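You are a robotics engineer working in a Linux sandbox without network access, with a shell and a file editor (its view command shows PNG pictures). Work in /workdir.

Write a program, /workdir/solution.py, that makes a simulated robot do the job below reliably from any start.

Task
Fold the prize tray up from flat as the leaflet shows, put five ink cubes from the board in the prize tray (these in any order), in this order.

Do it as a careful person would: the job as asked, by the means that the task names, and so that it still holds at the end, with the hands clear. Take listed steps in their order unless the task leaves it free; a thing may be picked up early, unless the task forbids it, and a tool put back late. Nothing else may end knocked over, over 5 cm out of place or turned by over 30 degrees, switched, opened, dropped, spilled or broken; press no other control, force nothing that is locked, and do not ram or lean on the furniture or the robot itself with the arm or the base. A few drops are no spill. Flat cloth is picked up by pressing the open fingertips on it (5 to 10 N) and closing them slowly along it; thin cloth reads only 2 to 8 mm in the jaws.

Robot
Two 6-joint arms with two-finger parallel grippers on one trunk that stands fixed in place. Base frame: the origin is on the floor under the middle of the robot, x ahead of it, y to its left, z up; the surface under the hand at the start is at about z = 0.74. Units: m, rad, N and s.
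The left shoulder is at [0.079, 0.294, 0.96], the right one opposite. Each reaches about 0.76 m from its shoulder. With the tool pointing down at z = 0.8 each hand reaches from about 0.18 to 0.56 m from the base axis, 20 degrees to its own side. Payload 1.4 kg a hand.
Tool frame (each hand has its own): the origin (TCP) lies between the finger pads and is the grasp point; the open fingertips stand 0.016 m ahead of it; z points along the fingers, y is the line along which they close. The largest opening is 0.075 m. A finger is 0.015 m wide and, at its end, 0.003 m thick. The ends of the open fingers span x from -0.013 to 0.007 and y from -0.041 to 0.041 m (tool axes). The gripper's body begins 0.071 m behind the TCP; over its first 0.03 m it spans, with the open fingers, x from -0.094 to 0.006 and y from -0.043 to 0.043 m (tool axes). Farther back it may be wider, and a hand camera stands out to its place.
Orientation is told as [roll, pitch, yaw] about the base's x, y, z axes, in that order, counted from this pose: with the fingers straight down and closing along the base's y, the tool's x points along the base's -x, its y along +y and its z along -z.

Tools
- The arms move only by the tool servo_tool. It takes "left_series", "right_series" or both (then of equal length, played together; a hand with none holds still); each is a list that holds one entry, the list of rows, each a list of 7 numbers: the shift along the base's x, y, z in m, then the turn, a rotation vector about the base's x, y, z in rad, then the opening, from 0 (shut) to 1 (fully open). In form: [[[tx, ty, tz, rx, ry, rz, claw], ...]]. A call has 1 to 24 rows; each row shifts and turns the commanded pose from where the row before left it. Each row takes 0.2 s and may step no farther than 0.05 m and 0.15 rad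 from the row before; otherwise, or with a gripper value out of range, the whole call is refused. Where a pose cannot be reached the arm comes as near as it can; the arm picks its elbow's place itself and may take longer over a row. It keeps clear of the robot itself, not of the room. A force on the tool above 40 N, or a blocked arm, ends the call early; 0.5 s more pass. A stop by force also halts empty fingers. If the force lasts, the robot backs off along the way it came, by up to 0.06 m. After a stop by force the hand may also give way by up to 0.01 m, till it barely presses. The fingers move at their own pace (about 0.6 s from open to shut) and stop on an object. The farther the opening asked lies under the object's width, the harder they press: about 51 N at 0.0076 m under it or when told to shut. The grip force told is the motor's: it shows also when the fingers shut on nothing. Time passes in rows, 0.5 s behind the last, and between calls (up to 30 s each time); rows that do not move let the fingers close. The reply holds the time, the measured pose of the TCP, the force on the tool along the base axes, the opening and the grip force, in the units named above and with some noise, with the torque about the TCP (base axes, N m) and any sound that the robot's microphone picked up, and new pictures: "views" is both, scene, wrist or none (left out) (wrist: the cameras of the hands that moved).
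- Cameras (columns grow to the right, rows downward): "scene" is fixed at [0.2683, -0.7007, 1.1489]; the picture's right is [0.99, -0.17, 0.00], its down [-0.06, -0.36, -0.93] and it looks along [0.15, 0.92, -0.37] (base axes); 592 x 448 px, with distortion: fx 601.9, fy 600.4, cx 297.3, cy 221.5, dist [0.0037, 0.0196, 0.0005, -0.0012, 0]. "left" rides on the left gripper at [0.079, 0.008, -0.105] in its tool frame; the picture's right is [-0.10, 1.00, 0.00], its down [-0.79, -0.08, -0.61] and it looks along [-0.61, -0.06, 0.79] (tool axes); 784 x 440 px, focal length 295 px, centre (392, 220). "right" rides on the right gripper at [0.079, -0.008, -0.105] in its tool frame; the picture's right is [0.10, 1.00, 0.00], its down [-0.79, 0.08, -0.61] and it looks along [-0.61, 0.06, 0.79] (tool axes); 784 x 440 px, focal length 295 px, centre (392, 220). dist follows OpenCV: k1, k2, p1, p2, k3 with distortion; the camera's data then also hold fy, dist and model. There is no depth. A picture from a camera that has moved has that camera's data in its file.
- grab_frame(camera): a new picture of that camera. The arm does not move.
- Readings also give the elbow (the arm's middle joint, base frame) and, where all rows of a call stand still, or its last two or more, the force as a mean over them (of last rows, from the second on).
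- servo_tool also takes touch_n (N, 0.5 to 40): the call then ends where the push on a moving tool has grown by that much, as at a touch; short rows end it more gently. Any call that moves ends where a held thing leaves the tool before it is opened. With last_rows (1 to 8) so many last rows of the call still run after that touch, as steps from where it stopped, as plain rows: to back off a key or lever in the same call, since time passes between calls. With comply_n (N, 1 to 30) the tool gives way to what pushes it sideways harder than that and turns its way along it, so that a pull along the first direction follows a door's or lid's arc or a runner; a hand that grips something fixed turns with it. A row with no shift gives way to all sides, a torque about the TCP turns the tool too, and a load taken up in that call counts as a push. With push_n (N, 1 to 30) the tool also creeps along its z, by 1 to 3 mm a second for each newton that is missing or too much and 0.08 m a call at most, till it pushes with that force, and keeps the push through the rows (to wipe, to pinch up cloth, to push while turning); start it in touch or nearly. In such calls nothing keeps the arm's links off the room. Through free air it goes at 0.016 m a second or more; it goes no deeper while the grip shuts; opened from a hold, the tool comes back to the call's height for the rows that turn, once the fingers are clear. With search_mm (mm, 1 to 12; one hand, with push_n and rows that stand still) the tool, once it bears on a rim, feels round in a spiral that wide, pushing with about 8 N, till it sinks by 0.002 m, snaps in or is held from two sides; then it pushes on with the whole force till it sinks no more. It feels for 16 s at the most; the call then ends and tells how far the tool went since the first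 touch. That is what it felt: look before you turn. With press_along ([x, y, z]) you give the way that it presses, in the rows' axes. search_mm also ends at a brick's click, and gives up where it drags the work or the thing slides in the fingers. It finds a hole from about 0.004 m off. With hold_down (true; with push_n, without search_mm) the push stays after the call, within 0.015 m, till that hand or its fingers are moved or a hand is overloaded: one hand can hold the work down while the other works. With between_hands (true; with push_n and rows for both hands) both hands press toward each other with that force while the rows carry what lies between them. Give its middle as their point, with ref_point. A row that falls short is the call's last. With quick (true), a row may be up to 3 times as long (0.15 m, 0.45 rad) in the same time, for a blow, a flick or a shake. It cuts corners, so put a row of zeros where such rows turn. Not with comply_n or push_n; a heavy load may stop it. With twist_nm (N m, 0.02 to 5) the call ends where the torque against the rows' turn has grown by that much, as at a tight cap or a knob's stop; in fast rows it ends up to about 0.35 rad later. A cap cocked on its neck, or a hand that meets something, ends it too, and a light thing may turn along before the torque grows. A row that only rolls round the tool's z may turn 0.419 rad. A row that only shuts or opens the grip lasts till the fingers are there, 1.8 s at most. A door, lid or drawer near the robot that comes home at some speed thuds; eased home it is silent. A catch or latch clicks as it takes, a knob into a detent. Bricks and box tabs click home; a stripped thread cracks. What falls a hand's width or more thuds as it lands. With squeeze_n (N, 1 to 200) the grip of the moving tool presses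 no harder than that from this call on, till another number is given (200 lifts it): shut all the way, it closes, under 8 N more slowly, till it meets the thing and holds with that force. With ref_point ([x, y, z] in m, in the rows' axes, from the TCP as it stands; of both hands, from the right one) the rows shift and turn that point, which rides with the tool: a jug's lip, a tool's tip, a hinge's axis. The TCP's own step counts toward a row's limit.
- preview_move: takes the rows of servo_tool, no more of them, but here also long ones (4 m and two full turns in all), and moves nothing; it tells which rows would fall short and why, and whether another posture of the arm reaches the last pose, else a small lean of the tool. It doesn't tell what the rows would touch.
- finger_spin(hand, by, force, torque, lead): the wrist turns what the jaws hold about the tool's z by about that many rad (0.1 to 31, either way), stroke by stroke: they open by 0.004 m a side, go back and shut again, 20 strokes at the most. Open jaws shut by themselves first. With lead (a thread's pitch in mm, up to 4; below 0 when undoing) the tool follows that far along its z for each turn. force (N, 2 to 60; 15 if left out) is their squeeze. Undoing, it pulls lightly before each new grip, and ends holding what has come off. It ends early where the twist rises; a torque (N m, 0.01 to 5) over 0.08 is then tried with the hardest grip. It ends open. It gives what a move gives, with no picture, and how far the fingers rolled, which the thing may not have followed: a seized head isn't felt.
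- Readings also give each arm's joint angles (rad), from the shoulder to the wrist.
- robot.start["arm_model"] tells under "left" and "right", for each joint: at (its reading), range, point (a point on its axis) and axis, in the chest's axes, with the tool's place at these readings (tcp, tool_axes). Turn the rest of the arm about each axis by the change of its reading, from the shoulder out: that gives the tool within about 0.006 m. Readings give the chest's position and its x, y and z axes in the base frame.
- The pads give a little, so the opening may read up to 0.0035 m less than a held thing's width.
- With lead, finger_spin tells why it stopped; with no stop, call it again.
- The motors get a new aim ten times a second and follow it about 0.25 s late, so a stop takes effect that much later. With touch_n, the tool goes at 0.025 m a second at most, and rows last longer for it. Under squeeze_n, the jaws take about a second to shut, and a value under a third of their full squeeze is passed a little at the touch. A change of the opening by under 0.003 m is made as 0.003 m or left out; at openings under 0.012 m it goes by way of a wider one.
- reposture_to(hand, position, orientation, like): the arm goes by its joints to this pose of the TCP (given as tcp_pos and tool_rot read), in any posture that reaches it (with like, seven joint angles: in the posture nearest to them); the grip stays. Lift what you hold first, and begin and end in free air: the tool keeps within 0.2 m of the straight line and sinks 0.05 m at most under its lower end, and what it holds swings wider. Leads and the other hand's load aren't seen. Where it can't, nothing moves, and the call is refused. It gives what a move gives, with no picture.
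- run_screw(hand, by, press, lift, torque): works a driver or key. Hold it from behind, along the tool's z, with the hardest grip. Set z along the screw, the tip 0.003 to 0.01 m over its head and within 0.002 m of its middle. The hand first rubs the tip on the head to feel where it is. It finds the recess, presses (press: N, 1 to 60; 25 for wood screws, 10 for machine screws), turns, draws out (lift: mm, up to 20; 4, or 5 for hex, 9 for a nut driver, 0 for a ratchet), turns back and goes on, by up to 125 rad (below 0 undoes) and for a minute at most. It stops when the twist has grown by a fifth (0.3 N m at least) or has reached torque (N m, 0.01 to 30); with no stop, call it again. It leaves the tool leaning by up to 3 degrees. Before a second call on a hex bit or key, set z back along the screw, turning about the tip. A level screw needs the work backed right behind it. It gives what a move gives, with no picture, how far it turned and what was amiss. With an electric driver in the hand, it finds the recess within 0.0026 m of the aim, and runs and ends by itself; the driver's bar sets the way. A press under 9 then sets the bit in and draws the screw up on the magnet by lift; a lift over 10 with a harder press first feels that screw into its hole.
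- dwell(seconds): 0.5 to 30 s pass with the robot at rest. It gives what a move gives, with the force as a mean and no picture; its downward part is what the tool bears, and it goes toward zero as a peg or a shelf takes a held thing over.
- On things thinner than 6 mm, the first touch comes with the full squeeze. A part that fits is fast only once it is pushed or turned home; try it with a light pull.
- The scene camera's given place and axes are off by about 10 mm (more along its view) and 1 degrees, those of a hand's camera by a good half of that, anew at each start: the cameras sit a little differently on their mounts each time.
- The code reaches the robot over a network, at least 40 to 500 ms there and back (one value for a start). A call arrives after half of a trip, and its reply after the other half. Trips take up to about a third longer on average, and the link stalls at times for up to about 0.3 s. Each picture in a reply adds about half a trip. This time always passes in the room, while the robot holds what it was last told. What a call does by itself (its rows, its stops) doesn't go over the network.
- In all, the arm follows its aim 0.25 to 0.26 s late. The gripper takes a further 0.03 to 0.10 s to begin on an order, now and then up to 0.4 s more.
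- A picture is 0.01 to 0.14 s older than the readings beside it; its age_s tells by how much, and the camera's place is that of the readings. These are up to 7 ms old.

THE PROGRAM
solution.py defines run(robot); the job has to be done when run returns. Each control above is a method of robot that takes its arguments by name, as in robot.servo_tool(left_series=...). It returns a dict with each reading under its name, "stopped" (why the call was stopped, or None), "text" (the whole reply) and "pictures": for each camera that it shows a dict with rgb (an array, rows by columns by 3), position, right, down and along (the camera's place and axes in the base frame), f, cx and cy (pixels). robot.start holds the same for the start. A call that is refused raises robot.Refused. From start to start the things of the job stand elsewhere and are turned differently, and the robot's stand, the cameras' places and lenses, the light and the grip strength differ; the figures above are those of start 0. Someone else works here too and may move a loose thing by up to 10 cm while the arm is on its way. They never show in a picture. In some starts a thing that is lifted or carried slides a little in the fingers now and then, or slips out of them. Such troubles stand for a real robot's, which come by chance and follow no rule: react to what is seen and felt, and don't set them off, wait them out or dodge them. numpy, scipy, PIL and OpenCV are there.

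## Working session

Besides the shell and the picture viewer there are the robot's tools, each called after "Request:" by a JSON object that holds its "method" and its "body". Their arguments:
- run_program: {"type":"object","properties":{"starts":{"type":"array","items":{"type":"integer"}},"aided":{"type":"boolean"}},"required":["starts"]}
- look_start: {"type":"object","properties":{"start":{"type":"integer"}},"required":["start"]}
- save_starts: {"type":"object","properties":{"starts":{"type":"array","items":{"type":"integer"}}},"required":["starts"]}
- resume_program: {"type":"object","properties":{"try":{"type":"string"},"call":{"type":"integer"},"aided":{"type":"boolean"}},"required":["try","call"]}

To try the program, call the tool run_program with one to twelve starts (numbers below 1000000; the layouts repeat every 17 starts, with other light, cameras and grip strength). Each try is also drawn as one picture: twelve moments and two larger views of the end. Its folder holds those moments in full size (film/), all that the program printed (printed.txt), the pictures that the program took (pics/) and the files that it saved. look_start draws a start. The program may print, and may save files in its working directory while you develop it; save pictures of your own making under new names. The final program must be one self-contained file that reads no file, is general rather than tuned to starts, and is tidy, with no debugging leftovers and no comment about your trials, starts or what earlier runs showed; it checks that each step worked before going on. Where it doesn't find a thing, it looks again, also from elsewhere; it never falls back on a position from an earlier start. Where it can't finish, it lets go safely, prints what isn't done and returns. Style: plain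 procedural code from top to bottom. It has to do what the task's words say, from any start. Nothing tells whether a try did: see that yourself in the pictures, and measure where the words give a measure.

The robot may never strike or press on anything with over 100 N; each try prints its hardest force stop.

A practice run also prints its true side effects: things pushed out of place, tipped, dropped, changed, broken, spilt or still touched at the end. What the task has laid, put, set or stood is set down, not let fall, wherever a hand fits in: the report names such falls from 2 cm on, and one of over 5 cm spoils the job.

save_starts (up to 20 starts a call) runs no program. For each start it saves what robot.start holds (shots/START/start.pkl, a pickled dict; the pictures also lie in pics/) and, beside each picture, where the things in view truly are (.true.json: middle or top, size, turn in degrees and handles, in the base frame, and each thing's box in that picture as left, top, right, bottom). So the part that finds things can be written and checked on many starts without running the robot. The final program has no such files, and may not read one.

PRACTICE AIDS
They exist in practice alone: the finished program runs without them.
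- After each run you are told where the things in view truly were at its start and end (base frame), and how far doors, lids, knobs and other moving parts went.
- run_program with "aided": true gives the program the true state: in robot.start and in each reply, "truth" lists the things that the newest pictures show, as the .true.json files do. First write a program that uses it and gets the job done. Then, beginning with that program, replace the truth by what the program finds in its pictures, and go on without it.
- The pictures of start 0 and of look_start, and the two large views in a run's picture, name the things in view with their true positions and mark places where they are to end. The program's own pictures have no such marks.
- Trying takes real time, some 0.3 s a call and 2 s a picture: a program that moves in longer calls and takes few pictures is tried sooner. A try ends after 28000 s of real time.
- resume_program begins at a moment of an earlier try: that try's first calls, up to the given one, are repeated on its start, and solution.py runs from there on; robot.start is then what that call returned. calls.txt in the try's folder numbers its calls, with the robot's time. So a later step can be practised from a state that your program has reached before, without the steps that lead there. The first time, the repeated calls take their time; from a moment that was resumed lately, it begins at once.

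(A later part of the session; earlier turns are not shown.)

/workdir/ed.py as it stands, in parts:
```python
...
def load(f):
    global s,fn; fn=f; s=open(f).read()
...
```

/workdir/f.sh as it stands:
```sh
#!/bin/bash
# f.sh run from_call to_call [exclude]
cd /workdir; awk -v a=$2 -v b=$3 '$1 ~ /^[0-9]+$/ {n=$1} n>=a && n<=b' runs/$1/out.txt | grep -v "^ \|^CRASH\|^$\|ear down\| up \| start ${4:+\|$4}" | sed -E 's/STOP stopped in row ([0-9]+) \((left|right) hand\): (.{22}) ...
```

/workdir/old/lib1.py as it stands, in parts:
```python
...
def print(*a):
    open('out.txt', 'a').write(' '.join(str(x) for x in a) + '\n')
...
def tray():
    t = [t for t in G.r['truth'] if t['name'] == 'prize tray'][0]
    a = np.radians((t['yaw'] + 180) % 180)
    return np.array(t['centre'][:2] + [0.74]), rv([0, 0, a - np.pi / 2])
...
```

```bash
cd /workdir; ls runs | tail -20; ls runs/057_start3 | head -30
```

```text
053_start16
054_start1
054_start13
054_start2
054_start5
054_start8
054_start9
055_start0
055_start11
055_start14
055_start16
055_start3
055_start7
056_start3
057_start1
057_start11
057_start14
057_start15
057_start3
057_start6
cal.pkl
calls.txt
end1.pkl
end2.pkl
film
film.png
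held-1_449.pkl
held1_174.pkl
k
out.txt
pics
printed.txt
solution.py
tuck-1_594.pkl
tuck1_383.pkl
tuck1_395.pkl
walls.pkl
```

```bash
cd /workdir; for s in 3 14 11 15 1 6; do echo "## $s"; grep -E "^STATE|^CRASH|Error|^clicks" runs/057_start$s/out.txt | cut -c1-80 | tr '\n' ';'; echo; done; W=150 ./f.sh 057_start3 370 450
```

```text
## 3
STATE cal call 18 real 42 cpu 4;STATE walls call 167 real 306 cpu 15;STATE held1_174 call 174 real 318 cpu 16;STATE tuck1_383 call 383 real 701 cpu 31;clicks 0;STATE tuck1_395 call 395 real 719 cpu 32;clicks 0;STATE end1 call 431 real 778 cpu 33;STATE held-1_449 call 449 real 819 cpu 36;STATE tuck-1_594 call 594 real 1097 cpu 47;clicks 2;STATE end2 call 614 real 1132 cpu 48;
## 14
STATE cal call 18 real 42 cpu 3;STATE walls call 238 real 368 cpu 20;STATE held1_244 call 244 real 377 cpu 21;STATE tuck1_378 call 378 real 603 cpu 31;clicks 0;STATE tuck1_390 call 390 real 619 cpu 32;clicks 0;STATE tuck1_401 call 401 real 634 cpu 32;clicks 0;CRASH Traceback (most recent call last):;    if DEV.get('once'): raise ValueError('not latched')  # DEV;ValueError: not latched;
## 11
STATE cal call 18 real 41 cpu 3;STATE walls call 232 real 394 cpu 20;STATE held1_239 call 239 real 405 cpu 21;STATE tuck1_427 call 427 real 723 cpu 35;clicks 0;STATE tuck1_453 call 453 real 757 cpu 36;clicks 0;STATE tuck1_485 call 485 real 804 cpu 38;clicks 0;CRASH Traceback (most recent call last):;    if DEV.get('once'): raise ValueError('not latched')  # DEV;ValueError: not latched;
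## 15
STATE cal call 17 real 41 cpu 4;STATE walls call 404 real 631 cpu 32;STATE held1_410 call 410 real 641 cpu 33;STATE tuck1_776 call 776 real 1249 cpu 63;clicks 0;STATE tuck1_788 call 788 real 1266 cpu 63;clicks 2;STATE end1 call 820 real 1315 cpu 64;STATE held-1_839 call 839 real 1355 cpu 68;STATE tuck-1_1042 call 1042 real 1747 cpu 83;clicks 0;STATE end2 call 1079 real 1811 cpu 84;
## 1
STATE cal call 18 real 45 cpu 4;STATE walls call 226 real 417 cpu 21;STATE held1_240 call 240 real 442 cpu 22;STATE tuck1_373 call 373 real 703 cpu 32;clicks 0;STATE tuck1_385 call 385 real 721 cpu 33;clicks 0;STATE tuck1_422 call 422 real 776 cpu 34;clicks 2;STATE end1 call 460 real 838 cpu 35;STATE held-1_479 call 479 real 881 cpu 38;STATE tuck-1_691 call 691 real 1298 cpu 55;clicks 2;STATE end2 call 717 real 1343 cpu 56;
## 6
STATE cal call 18 real 44 cpu 4;STATE walls call 245 real 439 cpu 22;STATE held1_252 call 252 real 451 cpu 22;STATE tuck1_441 call 441 real 772 cpu 36;clicks 0;STATE tuck1_453 call 453 real 789 cpu 37;clicks 0;STATE tuck1_465 call 465 real 806 cpu 37;clicks 2;STATE end1 call 496 real 854 cpu 38;STATE held-1_523 call 523 real 907 cpu 43;STATE tuck-1_677 call 677 real 1186 cpu 55;clicks 2;STATE end2 call 696 real 1219 cpu 56;
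374 gripped -2,148,24 e -2,0,-1 F 1,-1,0 w1.2 | 343,156,85 bw:81 fw:85 lfe:-5 rbe:78 rfe:74 riw:43 rwt:37 
375 raised 30 -0,132,47 e -0,1,-2 F -1,2,-2 w1.2 | 343,156,85 bw:81 fw:85 lfe:-5 rbe:78 rfe:74 riw:35 row:30 rwt:38 
376 raised 55 -1,117,61 e -1,1,-2 F -0,1,-4 w1.2 | 343,156,85 bw:81 fw:85 lfe:-5 rbe:80 rfe:80 riw:24 row:56 rwt:25 
377 raised 70 -1,104,67 e -1,0,-1 F -4,3,-3 w1.2 | 343,156,85 bw:81 fw:85 lfe:-5 rbe:85 rfe:85 riw:18 row:72 rwt:18 
378 raised 80 -1,96,70 e -1,1,0 F -3,4,-2 w1.2 | 343,157,85 t1 bw:81 fw:85 lfe:-5 rbe:87 rfe:87 riw:14 row:81 rwt:15 
379 raised 45 0,118,61 e 0,-3,3 F -0,-0,1 w1.2 | 344,157,85 bw:81 fw:85 lfe:-5 rbe:79 rfe:80 riw:29 row:55 rwt:26 
380 away 6,118,123 e 5,-0,2 F -3,-1,-2 w50.1 | 344,157,85 bw:77 fw:78 lfe:-5 rbe:79 rfe:80 riw:30 row:55 rwt:29 
382 == 344,157,85 bw:77 fw:78 lfe:-5 rbe:79 rfe:74 riw:30 row:55 rwt:29 SEEN w 79 78 [-1: e 0 -5 o 0 c 0] [+1: e 78 74 o 32 c 72]
STATE tuck1_383 call 383 real 701 cpu 31
387 tuck 42 34 -0,133,58 e -0,1,2 F 2,1,-1 w32.1 | 344,157,85 bw:77 fw:78 lfe:-5 rbe:78 rfe:78 riw:43 row:54 rwt:46 
388 tuck 24 35 -0,114,58 e -0,-0,1 F 2,2,-1 w32.1 | 344,157,85 bw:77 fw:78 lfe:-5 rbe:86 rfe:85 riw:45 row:72 rwt:50 
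389 tuck 10 35 -0,99,57 e -0,0,0 F 4,2,-0 w32.1 | 344,157,85 bw:77 fw:78 lfe:-5 rbe:101 rfe:99 riw:45 row:86 rwt:48 
390 tuck 7 33 0,89,60 e 0,-2,9 F 1,2,6 w29.1 | 344,157,85 bw:77 fw:78 lfe:-5 rbe:112 rfe:110 riw:46 row:94 rwt:47 
391 tuck 6 26 0,85,61 e 0,-5,19 F -2,1,20 w23.1 | 344,157,85 bw:77 fw:78 lfe:-5 rbe:110 rfe:108 riw:59 row:93 rwt:39 
clicks 0
392 away -0,86,89 e -0,2,-1 F 1,1,-2 w35.1 | 344,157,85 bw:77 fw:78 lfe:-5 rbe:80 rfe:80 riw:39 row:50 rwt:39 
394 == 344,157,85 bw:81 fw:81 lfe:-5 rbe:80 rfe:80 riw:39 row:50 rwt:39 
STATE tuck1_395 call 395 real 719 cpu 32
398 tuck 42 34 -1,132,56 e -1,0,-0 F 6,4,-2 w31.8 | 344,157,85 bw:81 fw:81 lfe:-5 rbe:82 rfe:82 riw:43 row:60 rwt:48 
399 tuck 24 35 -1,114,57 e -1,0,0 F 3,2,0 w32.1 | 344,157,85 bw:81 fw:81 lfe:-5 rbe:87 rfe:87 riw:43 row:81 rwt:49 
400 tuck 10 35 0,99,56 e 0,-1,-0 F 5,2,-1 w32.1 | 344,157,85 bw:81 fw:81 lfe:-5 rbe:88 rfe:89 riw:46 row:86 rwt:49 
401 tuck 7 33 0,90,55 e 0,-1,4 F 4,2,2 w29.1 | 344,157,85 bw:81 fw:81 lfe:-5 rbe:93 rfe:93 riw:66 row:90 rwt:46 
402 tuck 6 26 1,87,46 e 1,-3,4 F -2,-0,5 w24.0 | 344,157,85 bw:81 fw:81 lfe:-5 rOK 
403 tuck 4 20 0,92,42 e 0,0,6 F -0,-1,9 w15.9 | 344,157,85 bw:81 fw:81 lfe:-5 rbe:89 rfe:89 riw:109 row:89 rwt:46 
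405 shut 9 -0,94,26 e -0,2,-4 F 0,0,-4 w6.0 | 344,157,85 bw:81 fw:81 lfe:-5 rbe:90 rfe:90 riw:122 row:90 rwt:58 
406 slid -0,95,25 e -0,2,1 F 2,0,14 w6.0 | 344,157,85 bw:81 fw:81 lfe:-5 rbe:90 rfe:90 riw:120 row:90 rwt:60 
407 slid -1,94,9 e -1,1,-3 F 2,1,13 w6.3 | 344,157,85 bw:81 fw:81 lfe:-5 rbe:90 rfe:90 riw:104 row:90 rwt:77 
411 shut 7 1,94,34 e 1,1,4 F 1,2,3 w6.0 | 345,158,85 bw:81 fw:81 lfe:-5 rbe:90 rfe:90 riw:117 row:90 rwt:63 
412 slid 0,94,29 e 0,1,5 F -0,1,10 w6.3 | 345,158,85 bw:81 fw:81 lfe:-5 rbe:90 rfe:90 riw:114 row:90 rwt:66 
413 slid 1,94,15 e 1,1,3 F 0,1,12 w6.3 | 345,158,85 bw:81 fw:81 lfe:-5 rbe:90 rfe:90 riw:104 row:90 rwt:77 
417 shut 11 3,94,39 e 3,1,9 F -1,1,5 w5.7 | 345,157,84 bw:81 fw:81 lfe:-5 rbe:90 rfe:90 riw:120 row:90 rwt:60 
418 slid 2,94,26 e 2,2,2 F 1,1,13 w6.3 | 345,158,84 bw:81 fw:81 lfe:-5 rbe:90 rfe:90 riw:109 row:90 rwt:72 
419 slid 0,95,9 e 0,2,-3 F 2,1,14 w6.3 | 345,158,84 bw:81 fw:81 lfe:-5 rbe:90 rfe:90 riw:100 row:90 rwt:80 
423 shut 9 4,94,40 e 4,1,10 F 0,2,6 w5.7 | 346,157,84 bw:81 fw:81 lfe:-5 rbe:90 rfe:90 riw:120 row:90 rwt:60 
424 slid 3,94,31 e 3,1,7 F 1,1,16 w6.3 | 346,157,84 bw:81 fw:81 lfe:-5 rbe:90 rfe:90 riw:110 row:90 rwt:70 
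425 slid 3,94,12 e 3,1,0 F 1,1,13 w6.3 | 346,157,84 bw:81 fw:81 lfe:-5 rbe:90 rfe:90 riw:97 row:90 rwt:84 
clicks 0
427 away 5,94,93 e 6,1,3 F -2,0,-2 w35.1 | 346,157,84 bw:81 fw:81 lfe:-5 rbe:90 rfe:90 riw:102 row:90 rwt:76 
429 == 346,157,84 bw:84 fw:85 lfe:-5 rbe:90 rfe:90 riw:103 row:90 rwt:76 SEEN w 86 86 [-1: e 0 -5 o 0 c 0] [+1: e 84 84 o 88 c 192]
STATE end1 call 431 real 778 cpu 33
-- settle [0.385 0.135 0.74 ] 0.005 -173.28
434 == 317,114,84 bw:84 fw:85 lfe:-5 rbe:90 rfe:90 riw:103 row:90 rwt:76 
-- settle [0.385 0.135 0.74 ] 0.033 -172.841
437 wall gripped 63,-1,18 e -2,-1,-3 F 1,-1,-0 w1.2 | 315,115,84 bw:84 fw:85 lfe:-5 rbe:90 rfe:90 riw:103 row:90 rwt:76 
438 carried 21 63,-31,24 e 74,-55,4 F 8,-4,-2 w1.2 | 374,140,2 t1 bw:84 fw:84 lfe:-5 rbe:90 rfe:90 riw:104 row:90 rwt:75 
439 carried 21 -11,23,22 e -1,-1,2 F -1,-1,2 w1.2 | 372,137,-89 t1 bw:84 fw:84 lfe:-5 rbe:90 rfe:90 riw:104 row:90 rwt:75 
440 let go -15,23,73 e 0,1,1 F -1,0,-2 w30.3 | 371,138,-89 bw:84 fw:84 lfe:-5 rbe:90 rfe:90 riw:104 row:90 rwt:75 
442 == 371,138,-89 bw:84 fw:84 lfe:-5 rbe:90 rfe:90 riw:104 row:90 rwt:75 
444 == 371,138,-89 bw:84 fw:84 lfe:-5 rbe:90 rfe:90 riw:104 row:90 rwt:75 SEEN w 86 86 [-1: e -1 129 o -2 c 6] [+1: e 89 89 o 89 c 178]
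449 hold 26 r at -1,54,3 e -1,-0,1 F -0,-0,20 w0.0 | 371,138,-89 bw:84 fw:84 lfe:-5 rOK 
STATE held-1_449 call 449 real 819 cpu 36
```

```bash
cd /workdir; cat runs/0[3-5]*/out.txt | grep -oE "\b(bw|fw):1[3-9][0-9]" | cut -d: -f2 | sort -n | uniq -c | tr '\n' ';' | sed 's/  */ /g'; echo; cat runs/0[3-5]*/out.txt | grep -oE "\b[lr][bf]e:1[3-9][0-9]" | cut -d: -f2 | sort -n | uniq -c | tr '\n' ';' | sed 's/  */ /g'; echo; grep -h "folded" runs/057_*/out.txt | cut -c1-130 | head -40; cat shots/3/pics/*scene*.true.json 2>/dev/null | head -c 1800
```

```text
 4 130; 3 131; 1 132; 2 133; 3 134; 3 135; 1 136; 5 137; 3 138; 6 139; 11 140; 5 141; 11 142; 6 143; 4 144; 8 145; 2 146; 1 147; 1 150;
 3 130; 2 133; 2 134; 4 135; 1 136; 1 137; 1 138; 2 141; 4 142; 5 143; 3 144; 1 145; 3 146; 2 147; 8 148; 3 149; 3 150; 1 151; 3 152; 1 153; 2 154; 4 155; 2 158;
77 folded 142 in44 l at 23,-3,22 e 1,-2,-3 F -3,2,20 w29.9  | 422,151,-111 bw:128 
85 folded 158 in48 l at 35,2,29 e 12,2,9 F 2,-1,2 w23.7 STOP stopped in row 17 (left hand): the force on the tool passed its limit
94 folded 158 in51 l at 30,-2,20 e 9,1,-1 F -3,0,20 w27.3  | 391,158,-109 bw:145 lbe:-16 rbe:-16 
101 folded 158 in49 l at 30,-1,20 e 8,-0,-1 F -5,-0,20 w26.0  | 389,158,-109 bw:145 lbe:-18 rbe:-18 
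198 folded 142 in35 l at -37,-0,21 e -3,-0,-2 F 3,-3,18 w25.7  | 455,144,-91 bw:84 fw:124 lbe:-3 rbe:(-3) 
206 folded 158 in46 l at -35,-0,21 e -9,-1,-0 F 7,-4,16 w28.1  | 453,144,-91 bw:84 fw:140 lbe:-3 lfe:-4 rbe:(-3) rfe:-4 
214 folded 158 in45 l at -37,-1,21 e -10,-1,-1 F 6,-3,16 w26.3  | 452,144,-91 bw:84 fw:140 lbe:-3 lfe:-6 rbe:(-3) rfe:-6 
222 folded 158 in45 l at -35,1,26 e -8,1,5 F 1,-0,1 w25.5 STOP stopped in row 13 (left hand): the force on the tool passed its lim
93 folded 142 in41 l at -28,1,22 e -3,-1,-3 F -3,2,15 w27.2  | 414,300,62 bw:124 
100 folded 158 in44 l at -40,-3,21 e -14,-2,1 F 5,3,15 w21.6  | 413,300,62 bw:138 
108 folded 158 in44 l at -41,-1,21 e -15,-2,0 F 4,3,15 w19.9  | 412,300,62 bw:140 lbe:-5 rbe:-5 
116 folded 158 in46 l at -39,-0,21 e -15,-2,0 F 4,3,15 w22.1  | 411,300,62 bw:140 lbe:-6 rbe:-6 
204 folded 142 in45 l at 25,-1,23 e 3,-2,-2 F -2,1,14 w30.5  | 379,298,89 bw:79 fw:123 
212 folded 158 in48 l at 44,1,28 e 21,0,7 F -3,1,1 w63.6 STOP stopped in row 6 (left hand): the force on the tool passed its limit
220 folded 158 in49 l at 33,1,21 e 11,-0,-0 F -5,-0,22 w24.9  | 374,298,89 bw:79 fw:144 lfe:-12 rfe:-12 
228 folded 158 in48 l at 34,2,28 e 11,2,7 F 1,-0,0 w23.8 STOP stopped in row 16 (left hand): the held thing left the tool; the com
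83 folded 142 in42 l at 25,-2,23 e 1,-2,-2 F -1,2,21 w28.1  | 411,96,-81 bw:128 
91 folded 158 in48 l at 31,2,20 e 8,0,-0 F -2,1,19 w24.3  | 409,95,-81 bw:147 lbe:-21 rbe:-21 
99 folded 158 in49 l at 31,-0,20 e 8,-1,-1 F -2,1,19 w23.9  | 405,93,-81 bw:150 lbe:-28 rbe:-28 
209 folded 142 in37 l at -34,1,22 e -3,1,-2 F -3,0,16 w27.4  | 423,103,-91 bw:84 fw:127 lbe:-9 rbe:(-9) 
217 folded 158 in44 l at -38,-0,21 e -10,-0,-0 F 6,-3,15 w26.6  | 422,104,-91 bw:84 fw:140 lbe:-9 lfe:-4 rbe:(-9) rfe:-4 
225 folded 158 in46 l at -34,3,26 e -8,2,5 F 2,-1,0 w27.4 STOP stopped in row 12 (left hand): the force on the tool passed its lim
234 folded 158 in45 l at -41,4,26 e -13,3,5 F 0,0,0 w26.6 STOP stopped in row 14 (left hand): the force on the tool passed its lim
77 folded 142 in46 l at 24,4,23 e 2,1,-2 F -6,2,19 w31.9  | 371,60,-113 bw:127 
84 folded 158 in49 l at 34,3,21 e 11,1,-1 F -5,-0,20 w24.8  | 370,62,-113 bw:142 lbe:-10 rbe:-10 
92 folded 158 in47 l at 36,5,20 e 13,3,-1 F -4,-1,20 w23.3  | 370,63,-113 bw:142 lbe:-10 rbe:-10 
100 folded 158 in49 l at 50,2,21 e 28,-1,-0 F 3,-1,2 w70.1 STOP stopped in row 2 (left hand): the force on the tool passed its lim
378 folded 142 in37 l at -33,-1,22 e -2,1,-1 F -1,0,17 w26.5  | 392,91,-92 bw:78 fw:123 
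385 folded 142 in43 l at -29,1,23 e -2,1,-1 F -2,-0,15 w30.9  | 391,91,-93 bw:78 fw:130 
393 folded 158 in46 l at -37,1,22 e -12,2,0 F 4,-4,17 w25.8  | 389,91,-93 bw:78 fw:141 lfe:-6 rfe:-6 
401 folded 158 in45 l at -37,3,21 e -11,1,0 F 4,-3,17 w25.2  | 388,91,-93 bw:78 fw:141 lfe:-7 rfe:-7 
72 folded 142 in39 l at -31,-0,22 e -4,0,-2 F -2,-1,15 w27.3  | 385,150,84 bw:122 
80 folded 142 in46 l at -25,-2,24 e -2,-0,-2 F -1,-1,14 w32.7  | 384,150,84 bw:127 
88 folded 158 in44 l at -40,1,21 e -14,0,0 F 6,-1,16 w22.2  | 382,151,84 bw:138 
96 folded 158 in45 l at -38,-0,21 e -13,0,0 F 6,-2,15 w23.4  | 381,151,83 bw:139 lbe:-4 rbe:-4 
142 folded 142 in47 l at 22,1,24 e 0,0,-2 F -6,3,24 w32.1  | 360,149,83 bw:80 fw:132 
150 folded 158 in48 l at 33,-1,21 e 10,-1,-0 F -3,1,18 w22.8  | 360,148,83 bw:80 fw:145 lfe:-16 rfe:-16 
157 folded 158 in48 l at 27,-1,28 e 4,-0,7 F 1,0,-1 w28.5 STOP stopped in row 13 (left hand): the force on the tool passed its lim
164 folded 158 in49 l at 32,1,21 e 9,1,0 F -2,1,19 w24.3  | 342,147,85 bw:80 fw:146 lfe:-21 rfe:-21 
71 folded 142 in41 l at 25,-2,22 e 1,-1,-2 F -3,2,23 w28.1  | 430,227,-81 bw:126 
{"time_s": 0.0, "things": [{"name": "prize tray", "centre": [0.371, 0.154, 0.741], "size": [0.191, 0.127, 0.002], "yaw": 85.0, "tilt": 0, "foot_top_z": [0.74, 0.742], "box": [165, 269, 310, 354]}, {"name": "ink cube", "centre": [0.402, -0.154, 0.76], "size": [0.032, 0.032, 0.02], "yaw": 73.0, "tilt": 0, "foot_top_z": [0.75, 0.77], "box": [275, 205, 298, 223]}, {"name": "prize tray inside", "top": [0.367, 0.154, 0.742], "size": [0.152, 0.101], "yaw": 85.0}, {"name": "ink cube", "centre": [0.308, -0.213, 0.76], "size": [0.032, 0.032, 0.02], "yaw": 74.0, "tilt": 0, "foot_top_z": [0.75, 0.77], "box": [331, 200, 353, 217]}, {"name": "ink cube", "centre": [0.324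, -0.137, 0.76], "size": [0.032, 0.032, 0.02], "yaw": 80.0, "tilt": 0, "foot_top_z": [0.75, 0.77], "box": [314, 213, 336, 231]}, {"name": "ink cube", "centre": [0.238, -0.158, 0.76], "size": [0.032, 0.032, 0.02], "yaw": 82.0, "tilt": 0, "foot_top_z": [0.75, 0.77], "box": [362, 214, 385, 232]}, {"name": "ink cube", "centre": [0.386, -0.23, 0.76], "size": [0.032, 0.032, 0.02], "yaw": 81.0, "tilt": 0, "foot_top_z": [0.75, 0.77], "box": [295, 194, 316, 210]}, {"name": "prize tray left back ear", "centre": [0.276, 0.041, 0.741], "handles": [[0.278, 0.017, 0.741]], "moves": "turns", "axis": [-1.0, 0.09, 0.0], "pivot": [0.277, 0.069, 0.741], "now": 0.0, "shut_open": [90.0, 0.0], "box": [312, 268, 343, 289]}, {"name": "board", "centre": [0.316, -0.175, 0.745], "size": [0.15, 0.24, 0.01], "yaw": 78.0, "tilt": 0, "foot_top_z": [0.74, 0.75], "box": [259, 200, 406, 251]}, {"name": "prize tray left outer wall", "centre": [0.36, 0.036, 0.741], "moves": "turns", "axis": [-1.0, 0.09, 0.0], "pivot": [0.362, 0.059, 0.741], "now": 0.0, "shut_open": [90.0, 0.0], "box": [235, 257, 321, 283]}, {"name": "prize tray left wall top", "centre": 
```

```bash
cd /workdir; cat > g.sh <<'EOF'
#!/bin/bash
# g.sh run from to [exclude]: like f.sh but keeps stale marks and only the truth part
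cd /workdir; awk -v a=$2 -v b=$3 '$1 ~ /^[0-9]+$/ {n=$1} n>=a && n<=b' runs/$1/out.txt | grep -v "^ \|^CRASH\|^$\|ear down\| up \| start ${4:+\|$4}" | sed -E 's/STOP stopped in row ([0-9]+) \((left|right) hand\): (.{22}).*\|/STOP\1 \3 |/; s/ [lr] at .* F / F/; s/\(([0-9-]+)\)/\1?/g; s/ ([lr])be:90\?? [lr]fe:90\?? [lr]iw:9[0-9]\?? [lr]ow:89\?? [lr]wt:8[0-9]\??/ \1OK/; s/\| [0-9]+,[0-9-]+,[0-9-]+/|/; s/ SEEN.*//; s/  +/ /g' | cut -c1-${W:-150}
EOF
chmod +x g.sh; ./g.sh 057_start14 240 412 "LIFT\|top \|near\|swept\|gripped" | awk '!/==/ || $0!=p' | cut -c1-130 | awk 'NR<8 || NR>14'
```

```text
240 == 491,105,-92 bw:84 fw:79 lbe:-9 rbe:-9 
244 hold 26 F1,0,20 w0.0 | bw:84 fw:79 lbe:-9? rbe:-9 
STATE held1_244 call 244 real 377 cpu 21
253 == 491,106,-92 bw:79 fw:79 lbe:74 rbe:-9 
262 == 491,106,-92 bw:78 fw:72 lbe:74 lfe:79 rbe:-9 
275 == 492,106,-92 bw:81 fw:77 lbe:74 lfe:79 liw:7? rbe:-9 
285 == 492,106,-92 bw:85 fw:79 lbe:75 lfe:79 liw:10? rbe:-9 
364 == 493,107,-92 bw:86 fw:79 lbe:75 lfe:79 liw:43? lwt:47? rbe:-9 
370 raised 30 F-6,2,-0 w1.5 | bw:86? fw:79? lbe:75 lfe:79 liw:34 low:26 lwt:42 rbe:-9 
371 raised 55 F-7,2,-3 w1.5 | bw:86? fw:79? lbe:80 lfe:80 liw:23 low:55 lwt:27 rbe:-9 
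372 raised 70 F-9,4,-2 w1.5 | bw:86? fw:79? lbe:84 lfe:84 liw:18 low:69 lwt:22 rbe:-9 
373 raised 80 F-8,5,-2 w1.5 | bw:86? fw:79? lbe:86 lfe:86 liw:14 low:77 lwt:19 rbe:-9 
374 raised 45 F3,-2,-2 w1.5 | bw:86? fw:79? lbe:80 lfe:79 liw:26 low:53 lwt:31 rbe:-9 
375 away F1,-0,-1 w50.2 | bw:79 fw:77 lbe:80? lfe:79? liw:31 low:53? lwt:35 rbe:-9 
377 == 493,108,-92 bw:79 fw:77 lbe:80? lfe:79 liw:31 low:53? lwt:35? rbe:-9 
STATE tuck1_378 call 378 real 603 cpu 31
382 tuck 42 34 F6,2,-1 w31.9 | bw:79? fw:77? lbe:79 lfe:79 liw:43 low:53 lwt:54 rbe:-9 
383 tuck 24 35 F6,2,-0 w31.9 | bw:79? fw:77? lbe:82 lfe:85 liw:45 low:62 lwt:56 rbe:-9 
384 tuck 10 35 F6,2,0 w31.9 | bw:79? fw:77? lbe:94 lfe:99 liw:46 low:74 lwt:54 rbe:-9 
385 tuck 7 33 F-6,1,3 w29.3 | bw:79? fw:77? lbe:114 lfe:121 liw:51 low:90 lwt:49 rbe:-9 
386 tuck 6 26 F-7,2,7 w26.6 | bw:79? fw:77? lbe:115 lfe:124 liw:67 low:93 lwt:35 rbe:-9 
clicks 0
387 away F-3,2,-2 w34.6 | bw:79? fw:77? lbe:82 lfe:80 liw:42 low:47 lwt:47 rbe:-9 
389 == 494,108,-92 bw:84 fw:79 lbe:82? lfe:80? liw:42 low:47? lwt:47 rbe:-9 
STATE tuck1_390 call 390 real 619 cpu 32
393 tuck 42 34 F5,1,-0 w32.7 | bw:84? fw:79? lbe:83 lfe:79 liw:43 low:52 lwt:53 rbe:-9 
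394 tuck 24 35 F7,1,-1 w32.7 | bw:84? fw:79? lbe:86 lfe:87 liw:44 low:70 lwt:55 rbe:-9 
395 tuck 10 35 F5,2,-1 w32.7 | bw:84? fw:79? lbe:88 lfe:96 liw:44 low:81 lwt:53 rbe:-9 
396 tuck 7 33 F-4,2,2 w29.6 | bw:84? fw:79? lbe:102 lfe:111 liw:46 low:92 lwt:52 rbe:-9 
397 tuck 6 26 F-5,2,8 w23.9 | bw:84? fw:79? lbe:105 lfe:109 liw:69 low:92 lwt:36 rbe:-9 
clicks 0
398 away F-2,1,-2 w35.0 | bw:84? fw:79? lbe:81 lfe:80 liw:42 low:51 lwt:47 rbe:-9 
400 == 494,108,-92 bw:82 fw:79 lbe:81? lfe:80? liw:42 low:51? lwt:47 rbe:-9 
STATE tuck1_401 call 401 real 634 cpu 32
405 tuck 42 34 F8,3,-1 w31.9 | bw:82? fw:79? lbe:83 lfe:81 liw:42 low:59 lwt:52 rbe:-9 
406 tuck 24 35 F6,2,-1 w31.9 | bw:82? fw:79? lbe:87 lfe:90 liw:41 low:77 lwt:53 rbe:-9 
407 tuck 10 35 F6,1,-0 w31.9 | bw:82? fw:79? lbe:89 lfe:98 liw:42 low:87 lwt:51 rbe:-9 
408 tuck 7 33 F-6,2,2 w28.9 | bw:82? fw:79? lbe:100 lfe:104 liw:50 low:92 lwt:48 rbe:-9 
409 tuck 6 26 F-6,1,7 w22.8 | bw:82? fw:79? lbe:98 lfe:102 liw:68 low:92 lwt:41 rbe:-9 
clicks 0
410 away F-2,1,-2 w35.0 | bw:82? fw:79? lbe:81 lfe:80 liw:42 low:52 lwt:47 rbe:-9 
412 == 494,109,-92 bw:81 fw:79 lbe:81? lfe:80? liw:42 low:52? lwt:47 rbe:-9 
ValueError: not latched
```

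```bash
cd /workdir; ./g.sh 057_start15 1028 1079 "LIFT\|top \|near\|swept\|gripped"
```

```text
1028 == 392,102,92 bw:91 fw:90 lOK rbe:77? rfe:76 riw:40 rwt:53? 
1034 raised 30 F4,-3,-1 w1.3 | bw:91? fw:90? lOK rbe:79 rfe:76? riw:28 row:27 rwt:48 
1035 raised 55 F3,-4,-1 w1.3 | bw:91? fw:90? lOK rbe:87 rfe:76? riw:14 row:64 rwt:28 
1036 raised 70 F5,-5,-1 w1.3 | bw:91? fw:90? lOK rbe:89 rfe:76? row:83 rwt:25 
1037 raised 80 F5,-6,-1 w1.3 | bw:91? fw:90? lOK rbe:90 rfe:76? row:89 rwt:23 
1038 raised 45 F-6,2,-0 w1.3 | bw:91? fw:90? lOK rbe:86 rfe:76? riw:10 row:60 rwt:41 
1039 away F-7,2,1 w50.0 | bw:87 fw:87 lOK rbe:86? rfe:76? riw:17 row:60? rwt:41 
1041 == 397,110,91 bw:87 fw:87 lOK rbe:86? rfe:84 riw:17 row:60? rwt:41? 
STATE tuck-1_1042 call 1042 real 1747 cpu 83
1045 tuck 42 34 F-4,-2,-0 w32.3 | bw:87? fw:87? lOK rbe:86 rfe:84? riw:33 row:55 rwt:62 
1046 tuck 24 35 F-3,-1,-1 w32.3 | bw:87? fw:87? lOK rbe:88 rfe:88 riw:34 row:75 rwt:65 
1047 tuck 10 35 F-4,-2,-1 w32.3 | bw:87? fw:87? lOK rbe:88 rfe:88 riw:39 row:73 rwt:67 
1048 tuck 7 33 F4,-3,2 w29.4 | bw:87? fw:87? lOK rbe:89 rfe:89 riw:46 row:83 rwt:74 
1049 tuck 6 26 F3,-2,2 w23.7 | bw:87? fw:87? lOK rbe:89 rfe:89 riw:58 row:88 rwt:82 
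1050 tuck 4 20 F-0,0,4 w15.1 | bw:87? fw:87? lOK rbe:90 rfe:90 riw:65 row:90 rwt:97 
1053 shut 9 F-2,-2,4 w9.0 | bw:87? fw:87? lOK rbe:90 rfe:90 riw:81 row:91 rwt:84 
1054 slid F1,-2,18 w8.8 | bw:87? fw:87? lbe:90? lfe:90 liw:95 low:90 lwt:84 rbe:90 rfe:90 riw:82 row:91 rwt:84 
1055 slid F0,-1,26 w8.8 | bw:87? fw:87? lbe:90? lfe:90 liw:95 low:90 lwt:84 rbe:90 rfe:90 riw:82 row:91 rwt:84 
1059 shut 7 F-4,-2,1 w8.4 | bw:87? fw:87? lOK rbe:92 rfe:92 riw:94 row:91 rwt:76 
1060 slid F-5,-1,11 w8.4 | bw:87? fw:87? lOK rbe:92 rfe:92 riw:94 row:91 rwt:76 
1061 slid F-4,-2,19 w8.4 | bw:87? fw:87? lOK rbe:92 rfe:92 riw:95 row:91 rwt:76 
1065 shut 11 F-2,-1,1 w10.1 | bw:87? fw:87? lOK rbe:90 rfe:90 riw:88 row:91 rwt:80 
1066 slid F-1,-1,16 w10.1 | bw:87? fw:87? lOK rbe:90 rfe:90 riw:88 row:90 rwt:80 
1067 slid F1,-1,23 w10.9 | bw:87? fw:87? lOK rbe:90 rfe:90 riw:88 row:91 rwt:80 
1071 shut 9 F-0,-2,-0 w8.2 | bw:87? fw:87? lOK rbe:90 rfe:90 riw:96 row:91 rwt:75 
1072 slid F0,-2,12 w8.4 | bw:87? fw:87? lOK rbe:90 rfe:90 riw:96 row:90 rwt:75 
1073 slid F-1,-3,19 w8.4 | bw:87? fw:87? lOK rbe:90 rfe:90 riw:98 row:91 rwt:74 
clicks 0
1075 away F-1,-1,-3 w34.9 | bw:87 fw:87 lOK rbe:90? rfe:90? riw:57 row:90? rwt:53 
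1077 == 401,115,91 bw:87 fw:87 lOK rbe:90? rfe:90? riw:57 row:90? rwt:53 
STATE end2 call 1079 real 1811 cpu 84
```

```bash
cd /workdir; sed -n '425,437p' runs/057_start3/calls.txt | cut -c1-250; python3 - <<'EOF'
import pickle
for r,n in (('057_start3','held1_174'),('057_start3','tuck1_395'),('057_start3','end1')):
    _,K,(L,R,tray)=pickle.load(open(f'runs/{r}/{n}.pkl','rb'))
    print(n,R['q'].round(2),R['aim'].round(2),R['load'].round(3),R['push'], tray['c'].round(3))
EOF
ls runs/057_start3/film
```

```text
425 851.6 s servo_tool
426 854.2 s servo_tool
427 855.9 s servo_tool
428 857.7 s servo_tool
429 859.6 s servo_tool
430 861.9 s servo_tool
431 866.3 s servo_tool
432 871.6 s servo_tool
433 875.8 s servo_tool
434 877.7 s servo_tool
435 882.2 s servo_tool
436 883.5 s servo_tool
437 886.1 s servo_tool
held1_174 [0.86 0.74 1.83 0.1  1.49 0.98] [0.86 0.74 1.83 0.11 1.49 0.98] [ 0.001  0.083  0.051  0.052  0.069 -0.027] [  0.   0. -15.] [0.35  0.145 0.74 ]
tuck1_395 [0.86 0.75 1.84 0.05 1.46 0.98] [0.86 0.74 1.83 0.11 1.49 0.98] [ 0.001  0.083  0.051  0.052  0.069 -0.027] [  0.   0. -15.] [0.354 0.151 0.74 ]
end1 [-0.32  0.11  1.87  1.13  1.6  -0.33] [-0.33  0.11  1.88  1.15  1.6  -0.34] [0. 0. 0. 0. 0. 0.] [0. 0. 0.] [0.357 0.151 0.74 ]
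00_0s.png
01_41s.png
02_97s.png
03_139s.png
04_197s.png
05_283s.png
06_437s.png
07_602s.png
08_741s.png
09_872s.png
10_1077s.png
11_1232s.png
```

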